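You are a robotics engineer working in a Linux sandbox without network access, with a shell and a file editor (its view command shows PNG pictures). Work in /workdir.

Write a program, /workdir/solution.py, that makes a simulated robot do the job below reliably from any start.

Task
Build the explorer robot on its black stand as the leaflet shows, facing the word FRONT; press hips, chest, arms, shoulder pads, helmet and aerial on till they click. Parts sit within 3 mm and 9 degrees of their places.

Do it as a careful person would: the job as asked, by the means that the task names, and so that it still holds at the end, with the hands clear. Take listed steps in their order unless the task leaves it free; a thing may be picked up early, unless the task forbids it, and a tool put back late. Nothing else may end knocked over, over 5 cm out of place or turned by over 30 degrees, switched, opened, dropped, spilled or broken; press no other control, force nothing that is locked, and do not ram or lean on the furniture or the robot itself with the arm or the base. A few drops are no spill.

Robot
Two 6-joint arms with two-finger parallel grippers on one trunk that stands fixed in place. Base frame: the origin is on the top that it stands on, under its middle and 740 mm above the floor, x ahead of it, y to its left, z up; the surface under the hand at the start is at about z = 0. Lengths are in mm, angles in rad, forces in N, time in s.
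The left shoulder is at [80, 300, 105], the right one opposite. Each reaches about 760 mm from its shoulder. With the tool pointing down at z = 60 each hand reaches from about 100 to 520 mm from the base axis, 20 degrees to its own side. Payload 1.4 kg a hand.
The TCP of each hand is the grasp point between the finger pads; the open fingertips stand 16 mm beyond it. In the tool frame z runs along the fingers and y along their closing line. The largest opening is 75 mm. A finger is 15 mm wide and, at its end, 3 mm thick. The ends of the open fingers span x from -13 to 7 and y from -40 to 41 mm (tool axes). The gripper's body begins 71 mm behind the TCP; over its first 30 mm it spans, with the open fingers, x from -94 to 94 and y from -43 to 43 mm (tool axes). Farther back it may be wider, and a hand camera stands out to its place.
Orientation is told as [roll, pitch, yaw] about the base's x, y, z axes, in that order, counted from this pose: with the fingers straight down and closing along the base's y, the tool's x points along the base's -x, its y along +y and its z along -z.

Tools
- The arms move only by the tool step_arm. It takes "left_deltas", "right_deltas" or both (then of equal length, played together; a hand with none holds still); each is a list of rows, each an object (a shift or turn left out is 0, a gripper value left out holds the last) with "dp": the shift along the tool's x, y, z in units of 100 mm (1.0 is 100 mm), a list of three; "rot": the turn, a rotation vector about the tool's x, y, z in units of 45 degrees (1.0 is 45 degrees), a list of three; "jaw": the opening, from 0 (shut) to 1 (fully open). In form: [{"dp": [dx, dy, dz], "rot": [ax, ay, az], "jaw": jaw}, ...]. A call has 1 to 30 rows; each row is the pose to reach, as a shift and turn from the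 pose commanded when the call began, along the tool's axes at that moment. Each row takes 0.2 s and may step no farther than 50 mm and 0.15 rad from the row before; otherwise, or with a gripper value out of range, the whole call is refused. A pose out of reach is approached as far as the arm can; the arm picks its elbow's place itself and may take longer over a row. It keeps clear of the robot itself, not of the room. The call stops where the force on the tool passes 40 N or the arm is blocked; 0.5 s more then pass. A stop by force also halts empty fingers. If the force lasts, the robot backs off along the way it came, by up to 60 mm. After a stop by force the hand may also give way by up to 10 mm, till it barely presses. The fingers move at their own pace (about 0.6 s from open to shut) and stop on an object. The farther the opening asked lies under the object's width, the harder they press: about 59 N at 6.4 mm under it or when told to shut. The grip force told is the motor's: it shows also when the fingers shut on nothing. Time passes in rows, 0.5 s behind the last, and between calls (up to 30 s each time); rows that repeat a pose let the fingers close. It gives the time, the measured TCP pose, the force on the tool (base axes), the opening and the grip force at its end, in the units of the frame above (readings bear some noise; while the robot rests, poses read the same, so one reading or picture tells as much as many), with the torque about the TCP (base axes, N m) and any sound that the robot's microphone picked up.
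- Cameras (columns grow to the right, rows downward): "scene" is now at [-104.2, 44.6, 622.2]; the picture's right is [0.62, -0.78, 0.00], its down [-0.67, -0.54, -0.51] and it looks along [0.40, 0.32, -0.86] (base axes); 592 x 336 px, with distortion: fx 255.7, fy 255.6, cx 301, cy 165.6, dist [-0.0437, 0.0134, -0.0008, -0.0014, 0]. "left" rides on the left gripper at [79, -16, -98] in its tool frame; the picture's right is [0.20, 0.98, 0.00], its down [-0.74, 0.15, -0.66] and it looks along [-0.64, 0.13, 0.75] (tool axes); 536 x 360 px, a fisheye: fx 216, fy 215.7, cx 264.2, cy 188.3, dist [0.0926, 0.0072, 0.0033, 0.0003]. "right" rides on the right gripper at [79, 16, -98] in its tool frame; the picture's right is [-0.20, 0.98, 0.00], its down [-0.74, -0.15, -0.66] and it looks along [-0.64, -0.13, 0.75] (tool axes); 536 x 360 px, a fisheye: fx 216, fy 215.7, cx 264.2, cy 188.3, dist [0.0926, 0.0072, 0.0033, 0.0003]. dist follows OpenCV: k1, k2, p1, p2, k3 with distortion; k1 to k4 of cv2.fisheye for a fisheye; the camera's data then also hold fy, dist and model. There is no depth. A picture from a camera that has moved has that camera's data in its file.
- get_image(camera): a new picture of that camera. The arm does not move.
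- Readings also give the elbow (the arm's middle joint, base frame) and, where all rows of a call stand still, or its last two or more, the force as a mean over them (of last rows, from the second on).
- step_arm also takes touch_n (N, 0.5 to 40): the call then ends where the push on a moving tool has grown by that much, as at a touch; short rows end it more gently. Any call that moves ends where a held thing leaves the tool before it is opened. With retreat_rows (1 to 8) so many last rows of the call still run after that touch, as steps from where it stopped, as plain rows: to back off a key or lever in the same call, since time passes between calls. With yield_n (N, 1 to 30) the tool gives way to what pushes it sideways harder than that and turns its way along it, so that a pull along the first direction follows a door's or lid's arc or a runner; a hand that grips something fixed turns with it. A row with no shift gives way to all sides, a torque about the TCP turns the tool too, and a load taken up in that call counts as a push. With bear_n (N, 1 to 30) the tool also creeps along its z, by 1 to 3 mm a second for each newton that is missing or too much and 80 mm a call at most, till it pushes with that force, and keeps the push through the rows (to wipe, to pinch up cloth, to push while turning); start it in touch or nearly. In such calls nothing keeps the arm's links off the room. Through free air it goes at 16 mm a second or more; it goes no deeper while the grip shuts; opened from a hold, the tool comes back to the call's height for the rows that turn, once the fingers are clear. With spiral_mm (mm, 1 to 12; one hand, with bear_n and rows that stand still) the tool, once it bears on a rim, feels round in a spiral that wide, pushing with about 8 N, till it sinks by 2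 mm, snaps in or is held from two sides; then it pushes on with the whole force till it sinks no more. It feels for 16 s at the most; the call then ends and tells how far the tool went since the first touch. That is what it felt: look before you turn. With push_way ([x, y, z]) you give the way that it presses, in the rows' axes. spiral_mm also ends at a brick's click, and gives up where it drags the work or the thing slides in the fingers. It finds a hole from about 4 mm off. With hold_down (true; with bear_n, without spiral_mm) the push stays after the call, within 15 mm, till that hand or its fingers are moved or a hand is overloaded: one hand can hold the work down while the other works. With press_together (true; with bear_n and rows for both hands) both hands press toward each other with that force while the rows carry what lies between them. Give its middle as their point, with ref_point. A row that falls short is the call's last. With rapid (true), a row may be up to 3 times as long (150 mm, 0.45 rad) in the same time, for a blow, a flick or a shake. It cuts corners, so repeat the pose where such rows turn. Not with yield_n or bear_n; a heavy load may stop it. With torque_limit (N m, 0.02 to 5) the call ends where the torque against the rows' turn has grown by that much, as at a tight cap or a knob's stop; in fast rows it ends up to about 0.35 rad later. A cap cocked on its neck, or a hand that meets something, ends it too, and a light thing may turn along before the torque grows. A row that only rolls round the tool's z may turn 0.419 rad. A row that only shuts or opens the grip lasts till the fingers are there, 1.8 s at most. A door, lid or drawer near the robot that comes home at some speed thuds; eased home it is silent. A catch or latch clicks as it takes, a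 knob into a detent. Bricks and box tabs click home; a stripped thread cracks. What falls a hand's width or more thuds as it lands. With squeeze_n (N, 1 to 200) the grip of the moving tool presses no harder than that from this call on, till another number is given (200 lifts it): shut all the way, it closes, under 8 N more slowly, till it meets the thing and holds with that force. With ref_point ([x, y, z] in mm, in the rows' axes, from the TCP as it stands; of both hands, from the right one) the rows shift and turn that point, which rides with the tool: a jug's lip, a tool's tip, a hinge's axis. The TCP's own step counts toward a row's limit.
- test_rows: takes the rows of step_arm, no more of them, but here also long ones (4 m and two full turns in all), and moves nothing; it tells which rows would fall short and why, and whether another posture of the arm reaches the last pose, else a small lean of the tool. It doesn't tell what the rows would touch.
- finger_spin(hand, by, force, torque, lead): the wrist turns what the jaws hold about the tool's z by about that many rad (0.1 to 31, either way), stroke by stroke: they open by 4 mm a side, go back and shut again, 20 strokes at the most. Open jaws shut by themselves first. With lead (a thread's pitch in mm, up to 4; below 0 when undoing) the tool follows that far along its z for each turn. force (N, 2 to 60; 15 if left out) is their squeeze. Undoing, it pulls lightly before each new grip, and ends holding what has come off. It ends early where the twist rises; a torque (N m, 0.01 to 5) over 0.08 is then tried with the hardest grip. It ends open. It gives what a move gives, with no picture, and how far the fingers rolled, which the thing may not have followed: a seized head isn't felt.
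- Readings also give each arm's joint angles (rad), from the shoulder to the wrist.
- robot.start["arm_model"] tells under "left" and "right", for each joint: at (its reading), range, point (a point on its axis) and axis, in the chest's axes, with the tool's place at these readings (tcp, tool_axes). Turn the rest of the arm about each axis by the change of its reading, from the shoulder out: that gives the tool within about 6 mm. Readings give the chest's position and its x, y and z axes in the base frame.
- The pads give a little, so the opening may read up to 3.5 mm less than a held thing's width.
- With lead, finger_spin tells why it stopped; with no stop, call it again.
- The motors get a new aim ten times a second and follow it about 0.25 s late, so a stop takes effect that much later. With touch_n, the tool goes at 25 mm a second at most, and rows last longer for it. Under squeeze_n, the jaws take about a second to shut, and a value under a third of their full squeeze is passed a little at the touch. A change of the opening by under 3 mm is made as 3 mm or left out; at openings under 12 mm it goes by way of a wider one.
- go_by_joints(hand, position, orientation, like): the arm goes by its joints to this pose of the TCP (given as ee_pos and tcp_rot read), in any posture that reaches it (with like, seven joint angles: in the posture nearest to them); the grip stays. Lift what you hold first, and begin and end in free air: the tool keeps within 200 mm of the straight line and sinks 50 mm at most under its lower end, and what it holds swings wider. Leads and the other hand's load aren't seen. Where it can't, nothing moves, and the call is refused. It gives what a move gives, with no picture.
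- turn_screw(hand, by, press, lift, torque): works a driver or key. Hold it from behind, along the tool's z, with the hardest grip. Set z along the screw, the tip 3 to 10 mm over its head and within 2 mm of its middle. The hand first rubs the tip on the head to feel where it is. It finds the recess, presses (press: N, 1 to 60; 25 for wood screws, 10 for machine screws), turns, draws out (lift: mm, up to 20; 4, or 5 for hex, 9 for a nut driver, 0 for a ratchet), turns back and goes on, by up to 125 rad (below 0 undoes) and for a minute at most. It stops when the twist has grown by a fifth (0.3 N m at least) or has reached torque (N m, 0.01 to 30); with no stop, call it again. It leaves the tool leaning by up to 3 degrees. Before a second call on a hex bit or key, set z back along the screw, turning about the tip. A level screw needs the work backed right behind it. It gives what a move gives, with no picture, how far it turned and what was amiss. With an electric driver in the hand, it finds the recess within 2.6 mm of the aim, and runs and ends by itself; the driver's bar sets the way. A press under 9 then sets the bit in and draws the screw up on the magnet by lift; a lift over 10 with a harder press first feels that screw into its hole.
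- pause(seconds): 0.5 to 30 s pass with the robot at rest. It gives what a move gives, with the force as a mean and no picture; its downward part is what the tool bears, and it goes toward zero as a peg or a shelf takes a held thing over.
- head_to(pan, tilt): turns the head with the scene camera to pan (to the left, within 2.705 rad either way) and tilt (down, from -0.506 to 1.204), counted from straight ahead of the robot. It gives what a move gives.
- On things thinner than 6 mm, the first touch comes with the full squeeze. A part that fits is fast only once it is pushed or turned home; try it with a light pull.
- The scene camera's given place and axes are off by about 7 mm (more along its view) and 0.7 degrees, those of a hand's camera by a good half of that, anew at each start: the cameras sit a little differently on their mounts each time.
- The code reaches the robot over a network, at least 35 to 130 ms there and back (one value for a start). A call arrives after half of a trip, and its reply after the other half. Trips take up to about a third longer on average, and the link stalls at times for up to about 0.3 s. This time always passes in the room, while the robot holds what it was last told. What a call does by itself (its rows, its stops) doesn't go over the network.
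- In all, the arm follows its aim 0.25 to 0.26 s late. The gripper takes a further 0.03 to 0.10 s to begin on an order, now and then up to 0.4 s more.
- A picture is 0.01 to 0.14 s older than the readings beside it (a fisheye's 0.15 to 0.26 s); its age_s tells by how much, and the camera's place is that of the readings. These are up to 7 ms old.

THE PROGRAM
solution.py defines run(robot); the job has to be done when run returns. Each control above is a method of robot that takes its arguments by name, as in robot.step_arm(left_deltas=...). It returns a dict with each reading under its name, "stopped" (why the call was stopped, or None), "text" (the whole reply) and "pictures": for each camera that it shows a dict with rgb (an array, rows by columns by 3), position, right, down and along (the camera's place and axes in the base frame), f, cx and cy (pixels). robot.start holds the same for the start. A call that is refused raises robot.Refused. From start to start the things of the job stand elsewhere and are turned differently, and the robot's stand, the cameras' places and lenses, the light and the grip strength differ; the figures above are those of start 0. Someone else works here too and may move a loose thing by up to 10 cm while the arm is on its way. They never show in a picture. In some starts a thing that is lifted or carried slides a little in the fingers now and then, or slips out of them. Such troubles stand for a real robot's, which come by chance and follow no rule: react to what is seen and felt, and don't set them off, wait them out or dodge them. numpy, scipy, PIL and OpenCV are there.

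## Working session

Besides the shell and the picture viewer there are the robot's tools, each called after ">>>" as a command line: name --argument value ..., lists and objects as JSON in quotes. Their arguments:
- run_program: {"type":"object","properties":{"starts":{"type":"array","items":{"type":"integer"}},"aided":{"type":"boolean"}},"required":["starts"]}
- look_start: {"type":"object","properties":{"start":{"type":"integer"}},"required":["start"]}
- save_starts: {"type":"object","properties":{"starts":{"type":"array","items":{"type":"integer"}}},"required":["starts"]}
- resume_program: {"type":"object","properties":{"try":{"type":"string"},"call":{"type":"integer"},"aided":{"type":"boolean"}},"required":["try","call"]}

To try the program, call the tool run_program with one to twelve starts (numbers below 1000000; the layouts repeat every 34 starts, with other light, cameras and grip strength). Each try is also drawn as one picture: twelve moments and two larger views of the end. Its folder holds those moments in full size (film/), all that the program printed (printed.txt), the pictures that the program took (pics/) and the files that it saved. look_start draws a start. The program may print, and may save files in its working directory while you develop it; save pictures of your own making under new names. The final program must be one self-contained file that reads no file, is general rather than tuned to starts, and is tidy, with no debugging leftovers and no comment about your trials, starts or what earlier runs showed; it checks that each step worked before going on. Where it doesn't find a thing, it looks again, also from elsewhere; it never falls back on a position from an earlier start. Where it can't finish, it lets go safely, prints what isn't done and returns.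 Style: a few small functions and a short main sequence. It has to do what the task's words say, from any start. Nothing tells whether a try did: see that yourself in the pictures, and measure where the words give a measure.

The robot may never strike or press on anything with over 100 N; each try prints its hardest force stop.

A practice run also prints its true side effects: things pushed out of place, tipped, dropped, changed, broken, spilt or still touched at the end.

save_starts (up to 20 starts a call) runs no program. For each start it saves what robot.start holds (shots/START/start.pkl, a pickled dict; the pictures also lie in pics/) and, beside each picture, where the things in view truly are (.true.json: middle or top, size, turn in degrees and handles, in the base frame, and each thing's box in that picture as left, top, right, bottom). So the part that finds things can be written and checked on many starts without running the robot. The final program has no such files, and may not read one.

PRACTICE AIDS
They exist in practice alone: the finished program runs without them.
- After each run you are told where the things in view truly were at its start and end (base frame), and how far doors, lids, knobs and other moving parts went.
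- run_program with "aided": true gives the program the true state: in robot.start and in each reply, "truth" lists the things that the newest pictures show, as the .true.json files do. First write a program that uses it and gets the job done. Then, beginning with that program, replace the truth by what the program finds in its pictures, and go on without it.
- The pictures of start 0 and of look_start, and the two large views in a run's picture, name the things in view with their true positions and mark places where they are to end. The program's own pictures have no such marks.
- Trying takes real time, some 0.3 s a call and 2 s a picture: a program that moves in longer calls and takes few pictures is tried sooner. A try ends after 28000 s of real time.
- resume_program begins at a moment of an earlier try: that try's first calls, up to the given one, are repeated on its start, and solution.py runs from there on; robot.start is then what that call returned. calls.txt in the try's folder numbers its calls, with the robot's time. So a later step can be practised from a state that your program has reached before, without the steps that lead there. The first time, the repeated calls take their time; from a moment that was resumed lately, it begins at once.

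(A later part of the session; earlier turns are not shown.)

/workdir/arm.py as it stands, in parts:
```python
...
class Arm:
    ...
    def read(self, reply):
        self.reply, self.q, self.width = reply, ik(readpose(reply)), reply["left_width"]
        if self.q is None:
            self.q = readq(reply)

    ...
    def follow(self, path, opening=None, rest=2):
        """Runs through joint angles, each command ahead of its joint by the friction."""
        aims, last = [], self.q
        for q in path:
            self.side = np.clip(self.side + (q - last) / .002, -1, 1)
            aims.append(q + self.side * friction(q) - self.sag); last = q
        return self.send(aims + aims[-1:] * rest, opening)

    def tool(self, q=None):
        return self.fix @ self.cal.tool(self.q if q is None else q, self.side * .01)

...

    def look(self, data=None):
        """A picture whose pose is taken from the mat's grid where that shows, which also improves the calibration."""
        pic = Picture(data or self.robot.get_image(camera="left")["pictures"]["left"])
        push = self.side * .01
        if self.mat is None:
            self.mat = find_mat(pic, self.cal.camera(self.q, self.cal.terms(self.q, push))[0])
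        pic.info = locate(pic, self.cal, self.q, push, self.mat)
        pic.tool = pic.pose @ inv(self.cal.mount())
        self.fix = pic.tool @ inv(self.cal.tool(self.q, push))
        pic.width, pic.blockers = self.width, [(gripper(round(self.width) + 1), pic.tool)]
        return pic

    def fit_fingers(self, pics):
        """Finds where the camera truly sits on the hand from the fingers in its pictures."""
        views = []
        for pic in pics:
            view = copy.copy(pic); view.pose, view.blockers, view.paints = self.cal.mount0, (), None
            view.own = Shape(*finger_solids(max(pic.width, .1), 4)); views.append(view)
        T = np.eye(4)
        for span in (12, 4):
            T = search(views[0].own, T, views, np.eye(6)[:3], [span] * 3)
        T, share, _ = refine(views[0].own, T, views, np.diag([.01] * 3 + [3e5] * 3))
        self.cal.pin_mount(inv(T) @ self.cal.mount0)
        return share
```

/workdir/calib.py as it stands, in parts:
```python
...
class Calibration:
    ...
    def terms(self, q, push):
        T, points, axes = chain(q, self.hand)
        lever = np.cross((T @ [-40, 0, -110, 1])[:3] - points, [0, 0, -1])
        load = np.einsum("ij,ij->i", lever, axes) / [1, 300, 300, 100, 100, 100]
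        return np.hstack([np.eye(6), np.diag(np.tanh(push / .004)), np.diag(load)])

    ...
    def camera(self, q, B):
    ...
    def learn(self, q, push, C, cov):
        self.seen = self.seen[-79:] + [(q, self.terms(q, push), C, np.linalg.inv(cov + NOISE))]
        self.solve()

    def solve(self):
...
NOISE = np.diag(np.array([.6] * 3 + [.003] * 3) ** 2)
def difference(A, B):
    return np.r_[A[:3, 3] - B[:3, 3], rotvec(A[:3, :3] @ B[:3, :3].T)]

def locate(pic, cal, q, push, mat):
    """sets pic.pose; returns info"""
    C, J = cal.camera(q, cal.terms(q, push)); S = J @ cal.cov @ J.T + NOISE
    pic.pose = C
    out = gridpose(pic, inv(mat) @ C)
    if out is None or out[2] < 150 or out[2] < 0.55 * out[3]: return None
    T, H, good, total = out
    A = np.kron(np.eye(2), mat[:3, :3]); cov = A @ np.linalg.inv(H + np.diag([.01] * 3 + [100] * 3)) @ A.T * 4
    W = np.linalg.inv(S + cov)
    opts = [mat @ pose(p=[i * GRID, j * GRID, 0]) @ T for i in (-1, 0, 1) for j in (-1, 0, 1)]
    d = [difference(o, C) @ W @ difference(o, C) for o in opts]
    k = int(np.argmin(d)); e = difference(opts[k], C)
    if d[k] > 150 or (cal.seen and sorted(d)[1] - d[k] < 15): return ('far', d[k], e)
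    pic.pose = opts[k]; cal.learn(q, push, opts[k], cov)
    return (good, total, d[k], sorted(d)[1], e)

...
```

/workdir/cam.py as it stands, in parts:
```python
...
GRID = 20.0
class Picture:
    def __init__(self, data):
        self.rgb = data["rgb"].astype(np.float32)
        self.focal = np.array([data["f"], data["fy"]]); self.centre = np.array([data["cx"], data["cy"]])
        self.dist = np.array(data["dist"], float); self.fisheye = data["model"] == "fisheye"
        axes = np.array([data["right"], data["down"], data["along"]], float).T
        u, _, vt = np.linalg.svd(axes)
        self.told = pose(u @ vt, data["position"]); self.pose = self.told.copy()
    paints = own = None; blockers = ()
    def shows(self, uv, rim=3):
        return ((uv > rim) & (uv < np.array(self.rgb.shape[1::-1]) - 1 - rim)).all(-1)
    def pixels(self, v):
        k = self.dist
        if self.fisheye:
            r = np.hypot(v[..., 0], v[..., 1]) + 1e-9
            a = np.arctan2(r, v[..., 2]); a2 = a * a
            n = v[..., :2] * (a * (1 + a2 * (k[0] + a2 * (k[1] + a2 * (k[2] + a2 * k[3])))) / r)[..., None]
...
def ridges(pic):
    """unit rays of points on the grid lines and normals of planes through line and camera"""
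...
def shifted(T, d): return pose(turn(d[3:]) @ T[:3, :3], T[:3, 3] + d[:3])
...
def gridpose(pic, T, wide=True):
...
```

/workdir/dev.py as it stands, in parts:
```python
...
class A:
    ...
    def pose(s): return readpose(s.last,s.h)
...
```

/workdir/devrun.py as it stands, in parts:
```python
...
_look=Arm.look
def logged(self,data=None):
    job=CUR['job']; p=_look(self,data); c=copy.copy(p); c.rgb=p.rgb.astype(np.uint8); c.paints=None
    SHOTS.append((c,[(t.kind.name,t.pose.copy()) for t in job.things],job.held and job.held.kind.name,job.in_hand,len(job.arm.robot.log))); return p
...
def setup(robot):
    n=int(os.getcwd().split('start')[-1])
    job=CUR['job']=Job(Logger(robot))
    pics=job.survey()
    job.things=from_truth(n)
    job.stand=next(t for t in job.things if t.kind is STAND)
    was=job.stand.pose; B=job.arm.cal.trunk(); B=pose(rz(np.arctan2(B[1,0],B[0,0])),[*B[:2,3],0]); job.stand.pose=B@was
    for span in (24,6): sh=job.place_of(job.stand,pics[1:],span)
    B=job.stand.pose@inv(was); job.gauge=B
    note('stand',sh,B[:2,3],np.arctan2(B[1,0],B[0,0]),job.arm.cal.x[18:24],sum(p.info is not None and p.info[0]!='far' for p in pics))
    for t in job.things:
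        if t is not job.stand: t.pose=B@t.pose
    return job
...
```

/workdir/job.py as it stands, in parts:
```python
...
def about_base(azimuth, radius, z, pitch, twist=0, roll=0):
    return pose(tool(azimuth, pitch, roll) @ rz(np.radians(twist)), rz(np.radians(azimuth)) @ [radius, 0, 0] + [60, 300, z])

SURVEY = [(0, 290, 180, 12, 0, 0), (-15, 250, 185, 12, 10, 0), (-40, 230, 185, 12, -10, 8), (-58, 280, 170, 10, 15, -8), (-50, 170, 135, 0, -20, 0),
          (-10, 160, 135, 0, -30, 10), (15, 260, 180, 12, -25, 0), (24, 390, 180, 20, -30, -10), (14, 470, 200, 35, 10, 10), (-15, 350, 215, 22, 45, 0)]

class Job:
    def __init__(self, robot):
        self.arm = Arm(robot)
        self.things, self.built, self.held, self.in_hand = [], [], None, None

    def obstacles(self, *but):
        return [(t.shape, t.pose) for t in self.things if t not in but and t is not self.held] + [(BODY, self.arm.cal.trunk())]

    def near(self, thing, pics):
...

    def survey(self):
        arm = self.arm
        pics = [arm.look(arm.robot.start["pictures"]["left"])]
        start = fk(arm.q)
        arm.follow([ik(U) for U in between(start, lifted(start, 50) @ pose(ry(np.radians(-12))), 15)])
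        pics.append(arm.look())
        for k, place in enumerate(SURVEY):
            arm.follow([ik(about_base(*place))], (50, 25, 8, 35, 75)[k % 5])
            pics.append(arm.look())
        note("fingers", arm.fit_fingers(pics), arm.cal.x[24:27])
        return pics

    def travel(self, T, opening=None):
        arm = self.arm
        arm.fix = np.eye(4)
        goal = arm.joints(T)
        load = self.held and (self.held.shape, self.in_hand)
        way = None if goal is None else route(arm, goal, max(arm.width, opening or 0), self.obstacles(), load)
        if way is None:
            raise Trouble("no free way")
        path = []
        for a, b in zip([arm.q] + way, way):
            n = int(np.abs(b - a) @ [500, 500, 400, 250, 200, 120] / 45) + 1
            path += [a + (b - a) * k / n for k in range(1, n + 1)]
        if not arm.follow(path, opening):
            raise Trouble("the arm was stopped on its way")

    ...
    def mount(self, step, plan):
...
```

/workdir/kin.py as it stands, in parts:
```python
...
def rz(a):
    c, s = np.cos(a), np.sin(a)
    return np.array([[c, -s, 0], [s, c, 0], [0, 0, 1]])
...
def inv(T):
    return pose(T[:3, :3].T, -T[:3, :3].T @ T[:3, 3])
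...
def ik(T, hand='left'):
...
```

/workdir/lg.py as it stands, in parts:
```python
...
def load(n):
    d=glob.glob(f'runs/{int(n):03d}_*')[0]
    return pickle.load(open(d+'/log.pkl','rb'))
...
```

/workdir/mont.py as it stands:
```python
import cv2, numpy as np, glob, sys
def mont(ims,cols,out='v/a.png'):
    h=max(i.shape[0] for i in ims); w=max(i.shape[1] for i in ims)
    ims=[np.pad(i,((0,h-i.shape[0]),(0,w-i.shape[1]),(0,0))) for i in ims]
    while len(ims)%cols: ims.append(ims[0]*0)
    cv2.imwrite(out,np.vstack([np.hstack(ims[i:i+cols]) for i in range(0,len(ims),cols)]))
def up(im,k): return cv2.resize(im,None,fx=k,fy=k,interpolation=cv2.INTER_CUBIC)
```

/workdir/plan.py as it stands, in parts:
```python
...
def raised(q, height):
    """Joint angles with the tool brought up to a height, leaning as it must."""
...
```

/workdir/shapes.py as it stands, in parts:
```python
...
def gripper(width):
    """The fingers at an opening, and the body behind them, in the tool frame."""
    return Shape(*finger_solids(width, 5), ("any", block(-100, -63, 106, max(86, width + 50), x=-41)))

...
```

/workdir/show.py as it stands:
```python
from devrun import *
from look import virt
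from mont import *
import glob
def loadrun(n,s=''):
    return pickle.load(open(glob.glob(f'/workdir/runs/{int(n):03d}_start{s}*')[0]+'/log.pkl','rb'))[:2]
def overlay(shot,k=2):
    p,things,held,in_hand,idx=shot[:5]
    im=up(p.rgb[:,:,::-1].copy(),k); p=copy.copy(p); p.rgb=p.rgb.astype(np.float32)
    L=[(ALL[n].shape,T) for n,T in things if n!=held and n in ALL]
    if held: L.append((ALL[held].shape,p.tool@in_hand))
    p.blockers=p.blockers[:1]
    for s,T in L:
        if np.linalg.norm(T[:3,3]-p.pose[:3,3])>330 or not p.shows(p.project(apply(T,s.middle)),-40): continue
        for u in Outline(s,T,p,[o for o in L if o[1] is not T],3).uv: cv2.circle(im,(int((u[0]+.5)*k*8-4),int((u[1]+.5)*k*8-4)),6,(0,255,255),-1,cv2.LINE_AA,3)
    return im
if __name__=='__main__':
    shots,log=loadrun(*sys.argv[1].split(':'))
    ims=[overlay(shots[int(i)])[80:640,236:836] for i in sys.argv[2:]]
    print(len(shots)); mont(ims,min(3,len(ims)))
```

View /workdir/v/a.png

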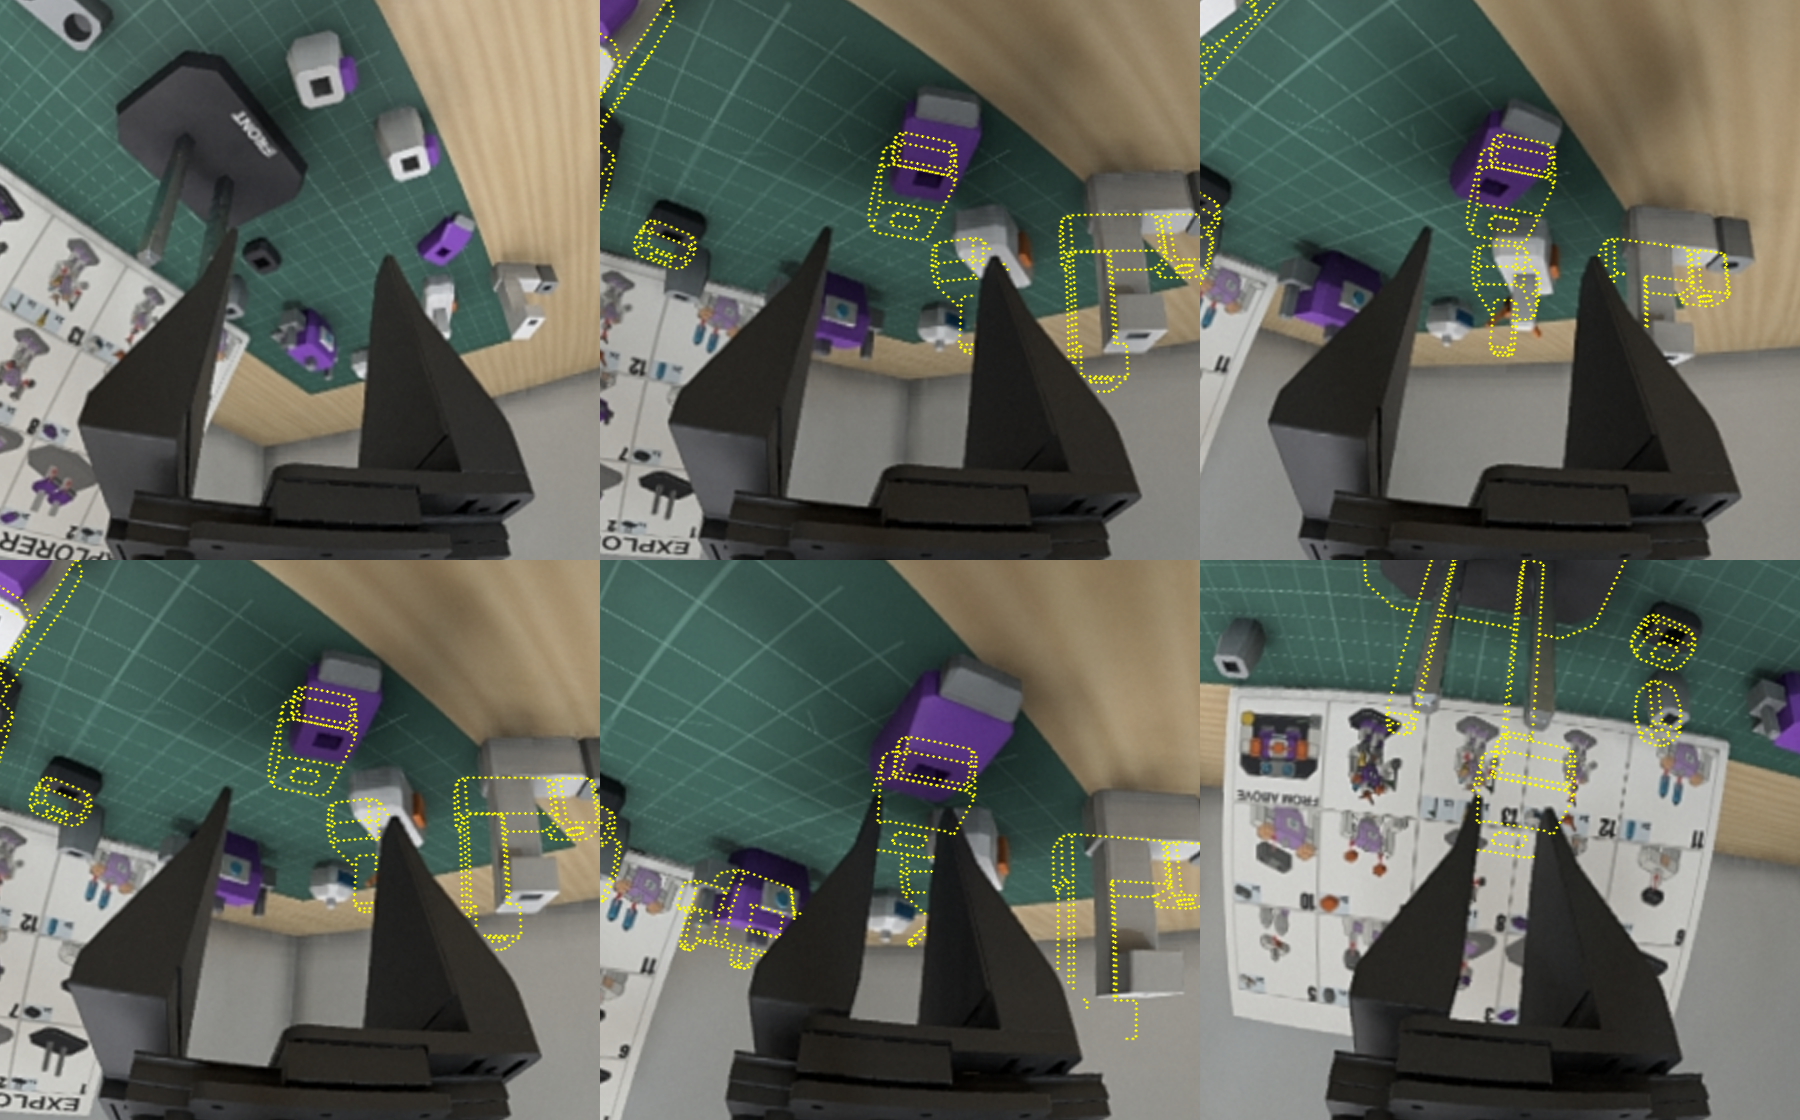

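```bash
cd /workdir; sed -i 's/        pic.tool = pic.pose @ inv(self.cal.mount())/        pic.q, pic.push, pic.tool = self.q, push, pic.pose @ inv(self.cal.mount())/' arm.py; cat > t16.py <<'E'
from show import *
shots,log=loadrun(18)
for s in shots[:5]: print(s[0].info)
p=shots[0][0]; p.rgb=p.rgb.astype(np.float32)
for s in shots[:12]:
    p=s[0]; p.rgb=p.rgb.astype(np.float32)
    mat=pose(rz(np.radians(-135)),[429,250,.3]); g=inv(mat)@p.told
    o=gridpose(p,g); print(o[2]//1,o[3]//1,difference(o[0],g)*[1,1,1,1e3,1e3,1e3],p.told[2,3])
mont([s[0].rgb[:,:,::-1].astype(np.uint8) for s in shots[:2]],2)
E
python t16.py
```

```text
None
(168.90316772460938, 264.23388671875, np.float64(0.8517517946388687), np.float64(0.9662697936760852), array([-23.34 ,   3.451, -13.801,  -0.034,   0.012,   0.05 ]))
('far', np.float64(3.9323682118488614), array([-1.302, -7.703,  9.34 ,  0.024, -0.025, -0.01 ]))
('far', np.float64(3.8878941202656216), array([-5.984, -4.293,  8.999,  0.017, -0.035, -0.003]))
('far', np.float64(4.034960266920973), array([-8.555, -2.039,  6.737, -0.001, -0.045, -0.006]))
44.0 136.0 [-11.118   0.    -25.607 145.524  14.073   7.41 ] 211.4
171.0 264.0 [ -7.907   0.3   -14.28   28.138 -22.662  30.507] 242.8
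2190.0 2394.0 [-11.168   4.567   4.828 -13.939  25.393  16.666] 258.3
2860.0 3025.0 [-8.996  0.01   5.038 -5.588 36.108 27.496] 263.3
2661.0 2839.0 [-8.453 -0.43   1.555 11.914 44.921 20.388] 258.8
2902.0 3067.0 [ 5.989 -7.706  5.227 11.557 47.595 29.423] 251.9
1961.0 2131.0 [-9.934 -0.408  1.373 15.945 51.509 12.278] 234.1
2364.0 2504.0 [ 7.319  8.053  1.645 -5.816 47.813 10.893] 222.4
1201.0 1332.0 [  5.261 -10.427   4.526 -27.711  21.51   25.839] 264.3
1525.0 1595.0 [-16.304  -8.843   6.299 -32.578   2.637  29.774] 256.5
1403.0 1560.0 [-26.925 -12.72    1.38   -3.505   9.24   30.872] 234.0
2659.0 2833.0 [ 9.707 -5.863  4.812 -3.993 26.319 30.122] 283.3
```

View /workdir/v/a.png

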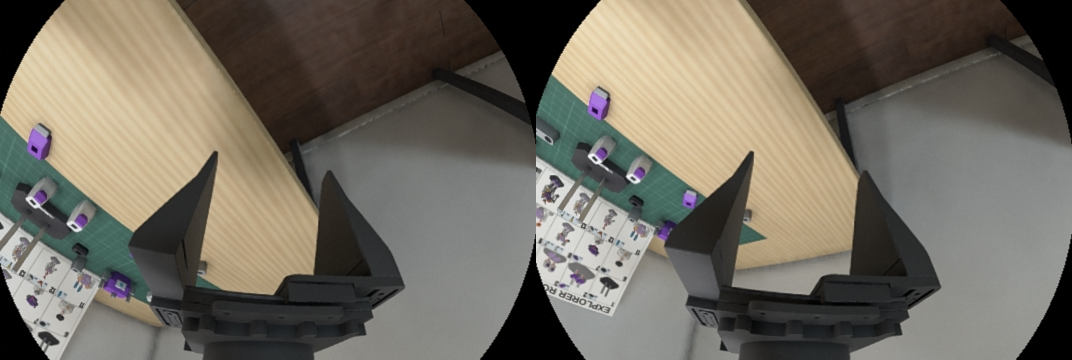

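```bash
cd /workdir; python - <<'E'
import pickle,glob,numpy as np
for n in range(20):
    try: s=pickle.load(open(f'shots/{n}/start.pkl','rb'))
    except Exception: continue
    print(n,np.round(s['left_ee_pos']),np.round(s['left_tcp_rot'],1),np.round(s['right_ee_pos']),s['head pan, tilt'],np.round(s['chest position']))
E
```

```text
0 [398. 294. 119.] [-0.  0.  0.] [ 299. -240.  127.] [0.675, 1.037] [  0.   0. 105.]
1 [186. 629. 115.] [0. 0. 0.] [ 299. -242.  127.] [0.319, 0.944] [ -0.  -0. 105.]
2 [187. 630. 114.] [0. 0. 0.] [ 299. -242.  126.] [0.211, 1.014] [  0.  -0. 105.]
3 [398. 295. 119.] [-0.  0.  0.] [ 298. -241.  125.] [0.511, 0.873] [  0.  -0. 105.]
4 [398. 295. 114.] [-0.  0.  0.] [ 298. -242.  126.] [0.49, 0.974] [ -0.  -0. 105.]
5 [398. 294. 126.] [-0.  0.  0.] [ 298. -242.  126.] [0.284, 1.012] [  0.   0. 105.]
6 [397. 295. 108.] [-0.  0.  0.] [ 298. -241.  126.] [0.077, 1.096] [  0.   0. 105.]
7 [187. 630. 113.] [0. 0. 0.] [ 299. -242.  126.] [0.476, 0.929] [  0.  -0. 105.]
9 [397. 294. 119.] [-0.  0.  0.] [ 298. -241.  126.] [0.63, 1.091] [ -0.  -0. 105.]
10 [397. 294. 118.] [-0.  0.  0.] [ 299. -241.  126.] [0.206, 0.934] [  0.   0. 105.]
11 [398. 294. 127.] [-0.  0.  0.] [ 303. -242.  182.] [0.356, 0.887] [  0.  -0. 105.]
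12 [398. 294. 109.] [-0.  0.  0.] [ 298. -240.  127.] [0.597, 0.93] [ -0.   0. 105.]
13 [187. 629. 108.] [0. 0. 0.] [ 298. -242.  126.] [0.555, 1.072] [  0.   0. 105.]
14 [398. 294. 119.] [-0.  0.  0.] [ 299. -241.  126.] [0.527, 1.098] [ -0.   0. 105.]
15 [398. 295. 119.] [-0.  0.  0.] [ 299. -242.  125.] [0.319, 0.979] [ -0.   0. 105.]
16 [397. 294. 123.] [-0.  0.  0.] [ 298. -240.  129.] [0.449, 0.923] [  0.   0. 105.]
17 [398. 295. 119.] [-0.  0.  0.] [ 299. -241.  126.] [0.602, 0.878] [ -0.  -0. 105.]
18 [186. 629. 114.] [0. 0. 0.] [ 298. -240.  126.] [0.632, 1.028] [ -0.  -0. 105.]
19 [157. 538. 126.] [-0.  0.  0.] [ 298. -241.  126.] [0.398, 1.031] [  0.   0. 105.]
```

```bash
cd /workdir; python - <<'E'
s=open('calib.py').read()
s=s[:s.index("def locate(")]+'''def grid_pose(pic, C, mat):
    """The camera's pose by the mat's grid, to within whole squares, and its covariance; None where too little of it shows."""
    out = gridpose(pic, inv(mat) @ C)
    if out is None or out[2] < 200 or out[2] < .66 * out[3]:
        return None
    A = np.kron(np.eye(2), mat[:3, :3])
    return mat @ out[0], A @ np.linalg.inv(out[1] + np.diag([.01] * 3 + [100] * 3)) @ A.T * 4

def unwrap(cal, pic, mat):
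    """Picks the grid's square by the calibration: the pose, its misfit, and by how much the next square is worse."""
    C, J = cal.camera(pic.q, cal.terms(pic.q, pic.push))
    T, cov = pic.grid
    W = np.linalg.inv(J @ cal.cov @ J.T + NOISE + cov)
    near = np.rint(mat[:3, :2].T @ (C - T)[:3, 3] / GRID)
    poses = [pose(p=mat[:3, :2] @ (near + [i, j]) * GRID) @ T for i in (-1, 0, 1) for j in (-1, 0, 1)]
    misfit = np.array([difference(U, C) @ W @ difference(U, C) for U in poses])
    return poses[misfit.argmin()], misfit.min(), np.sort(misfit)[1] - misfit.min()

def find_mat(pic, C):
    """A frame on the mat's grid, fixed so that the camera of this picture stands where it is thought to."""
    r, m, w, uv = ridges(pic)
    lines = np.cross(m @ C[:3, :3].T, [0, 0, 1])
    frame = pose(rz(np.angle(np.minimum(w, .015) @ np.exp(4j * np.arctan2(lines[:, 1], lines[:, 0]))) / 4), (0, 0, .3))
    guess = inv(frame) @ C
    T = gridpose(pic, guess)[0]
    return pose(p=C[:3, 3] * [1, 1, 0]) @ pose(rz(-difference(T, guess)[5])) @ pose(p=-(frame @ T)[:3, 3] * [1, 1, 0]) @ frame
'''
open('calib.py','w').write(s)
s=open('arm.py').read()
old=s[s.index("    def look("):s.index("    def fit_fingers")]
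s=s.replace(old,'''    def snap(self):
        """A picture with the arm's state."""
        pic = Picture(self.robot.get_image(camera="left")["pictures"]["left"])
        pic.q, pic.push, pic.width, pic.grid = self.q, self.side * .01, self.width, None
        return pic

    def expect(self, pic):
        return self.cal.camera(pic.q, self.cal.terms(pic.q, pic.push))[0]

    def set_pose(self, pic, C):
        pic.pose, pic.tool = C, C @ inv(self.cal.mount())
        pic.blockers = [(gripper(round(pic.width) + 1), pic.tool)]

    def calibrate(self, pics):
        """Learns the arm's errors from a round of pictures, the surest first. Gives those whose pose the grid told."""
        seed = max(pics, key=lambda pic: len(ridges(pic)[0]))
        self.mat = find_mat(seed, self.expect(seed))
        left, done = list(pics), []
        while left:
            for pic in left:
                pic.grid = pic.grid or grid_pose(pic, self.expect(pic), self.mat)
            options = [(unwrap(self.cal, pic, self.mat), pic) for pic in left if pic.grid and (done or pic is seed)]
            options = [(lead, C, pic) for (C, misfit, lead), pic in options if misfit < 100]
            if not options:
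                break
            _, C, pic = max(options, key=lambda o: o[0])
            pic.pose = C
            self.cal.learn(pic.q, pic.push, C, pic.grid[1])
            left.remove(pic); done.append(pic)
        self.fit_fingers(pics)
        for pic in done:
            self.set_pose(pic, pic.pose)
        return done

    def look(self):
        """A picture whose pose is taken from the mat's grid where that shows, which also improves the calibration."""
        pic = self.snap()
        C = self.expect(pic)
        pic.grid = grid_pose(pic, C, self.mat)
        if pic.grid:
            U, misfit, lead = unwrap(self.cal, pic, self.mat)
            pic.info = misfit, lead
            if misfit < 150 and lead > 15:
                cov = pic.grid[1]
                C = shifted(U, cov @ np.linalg.solve(cov + 4 * NOISE, difference(C, U)))
                self.cal.learn(pic.q, pic.push, U, cov)
        self.set_pose(pic, C)
        self.fix = pic.tool @ inv(self.cal.tool(pic.q, pic.push))
        return pic

''')
open('arm.py','w').write(s)
s=open('cam.py').read()
s=s.replace("paints = own = None;","paints = own = info = None;")
open('cam.py','w').write(s)
s=open('job.py').read()
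old=s[s.index("    def survey("):s.index("    def travel(")]
s=s.replace(old,'''    def survey(self):
        arm = self.arm
        arm.follow([raised(arm.q, height) for height in (140, 160, 180)], rest=0)
        pics = []
        for k, place in enumerate(SURVEY):
            arm.follow([ik(about_base(*place))], (50, 25, 8, 35, 75)[k % 5])
            pics.append(arm.snap())
        return pics

''')
old=s[s.index("SURVEY ="):s.index("class Job")]
s=s.replace(old,'''SURVEY = [(8, 290, 185, 14, 0, 0), (-12, 250, 185, 12, 10, 0), (-38, 240, 185, 12, -10, 8), (-62, 300, 170, 10, 15, -8), (-72, 190, 140, 0, 0, 0),
          (-45, 140, 130, 0, -20, 0), (-5, 150, 135, 0, -30, 10), (28, 250, 180, 12, -25, 0), (34, 400, 180, 20, -30, -10), (22, 480, 195, 34, 0, 0),
          (6, 440, 200, 30, 15, 8), (-20, 360, 205, 22, 45, 0)]

''')
open('job.py','w').write(s)
s=open('devrun.py').read()
s=s.replace("def logged(self,data=None):\n    job=CUR['job']; p=_look(self,data);","def logged(self):\n    job=CUR['job']; p=_look(self);")
s=s.replace("    pics=job.survey()\n","    pics=job.arm.calibrate(job.survey())\n").replace("pics[1:]","pics").replace("sum(p.info is not None and p.info[0]!='far' for p in pics)","len(pics)")
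open('devrun.py','w').write(s)
E
python t10.py
cat > solution.py <<'E'
import sys; sys.path.insert(0,'/workdir')
from devrun import *
def run(robot):
    job=Job(robot)
    pics=job.survey()
    for p in pics: p.rgb=p.rgb.astype(np.uint8)
    pickle.dump((pics,job.arm.cal.mount0),open('survey.pkl','wb'))
E
```

```text
0.21 0.17 0.16 0.19 0.15 0.14 0.12 0.19 0.28 0.48 0.4 0.29 
```

```bash
cd /workdir && ls && wc -l *.py && cat solution.py
```

```text
__pycache__
arm.py
base.py
calib.py
cam.py
dev.py
devrun.py
ffit.py
fit.py
g6.pkl
job.py
kin.py
kin0.py
lg.py
look.py
m_aerial.pkl
m_backpack.pkl
m_boot.pkl
m_chest.pkl
m_finger.pkl
m_flag.pkl
m_helmet.pkl
m_hip.pkl
m_lantern.pkl
m_larm.pkl
m_pad.pkl
m_rack.pkl
m_rarm.pkl
m_shin.pkl
m_stand.pkl
m_tank.pkl
m_thigh.pkl
m_waist.pkl
mfit.py
mods.py
mont.py
parts.py
pics
plan.py
posed_006_start1.pkl
posed_012_start0.pkl
posed_012_start2.pkl
pr.sh
runs
shapes.py
shots
show.py
solution.py
start0
t1.py
t10.py
t11.py
t12.py
t13.py
t14.py
t15.py
t16.py
t2.py
t3.py
t4.py
t5.py
t6.py
t7.py
t8.py
t9.py
util.py
v
   206 arm.py
    23 base.py
    93 calib.py
   112 cam.py
    54 dev.py
    62 devrun.py
    47 ffit.py
   113 fit.py
   305 job.py
    60 kin.py
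    17 kin0.py
     9 lg.py
    40 look.py
    67 mfit.py
    51 mods.py
     7 mont.py
    71 parts.py
   116 plan.py
    92 shapes.py
    20 show.py
     7 solution.py
    14 t1.py
    22 t10.py
    24 t11.py
    20 t12.py
    16 t13.py
    14 t14.py
    15 t15.py
     9 t16.py
    37 t2.py
    20 t3.py
    23 t4.py
    23 t5.py
    26 t6.py
     9 t7.py
    14 t8.py
    22 t9.py
    15 util.py
  1895 total
import sys; sys.path.insert(0,'/workdir')
from devrun import *
def run(robot):
    job=Job(robot)
    pics=job.survey()
    for p in pics: p.rgb=p.rgb.astype(np.uint8)
    pickle.dump((pics,job.arm.cal.mount0),open('survey.pkl','wb'))
```

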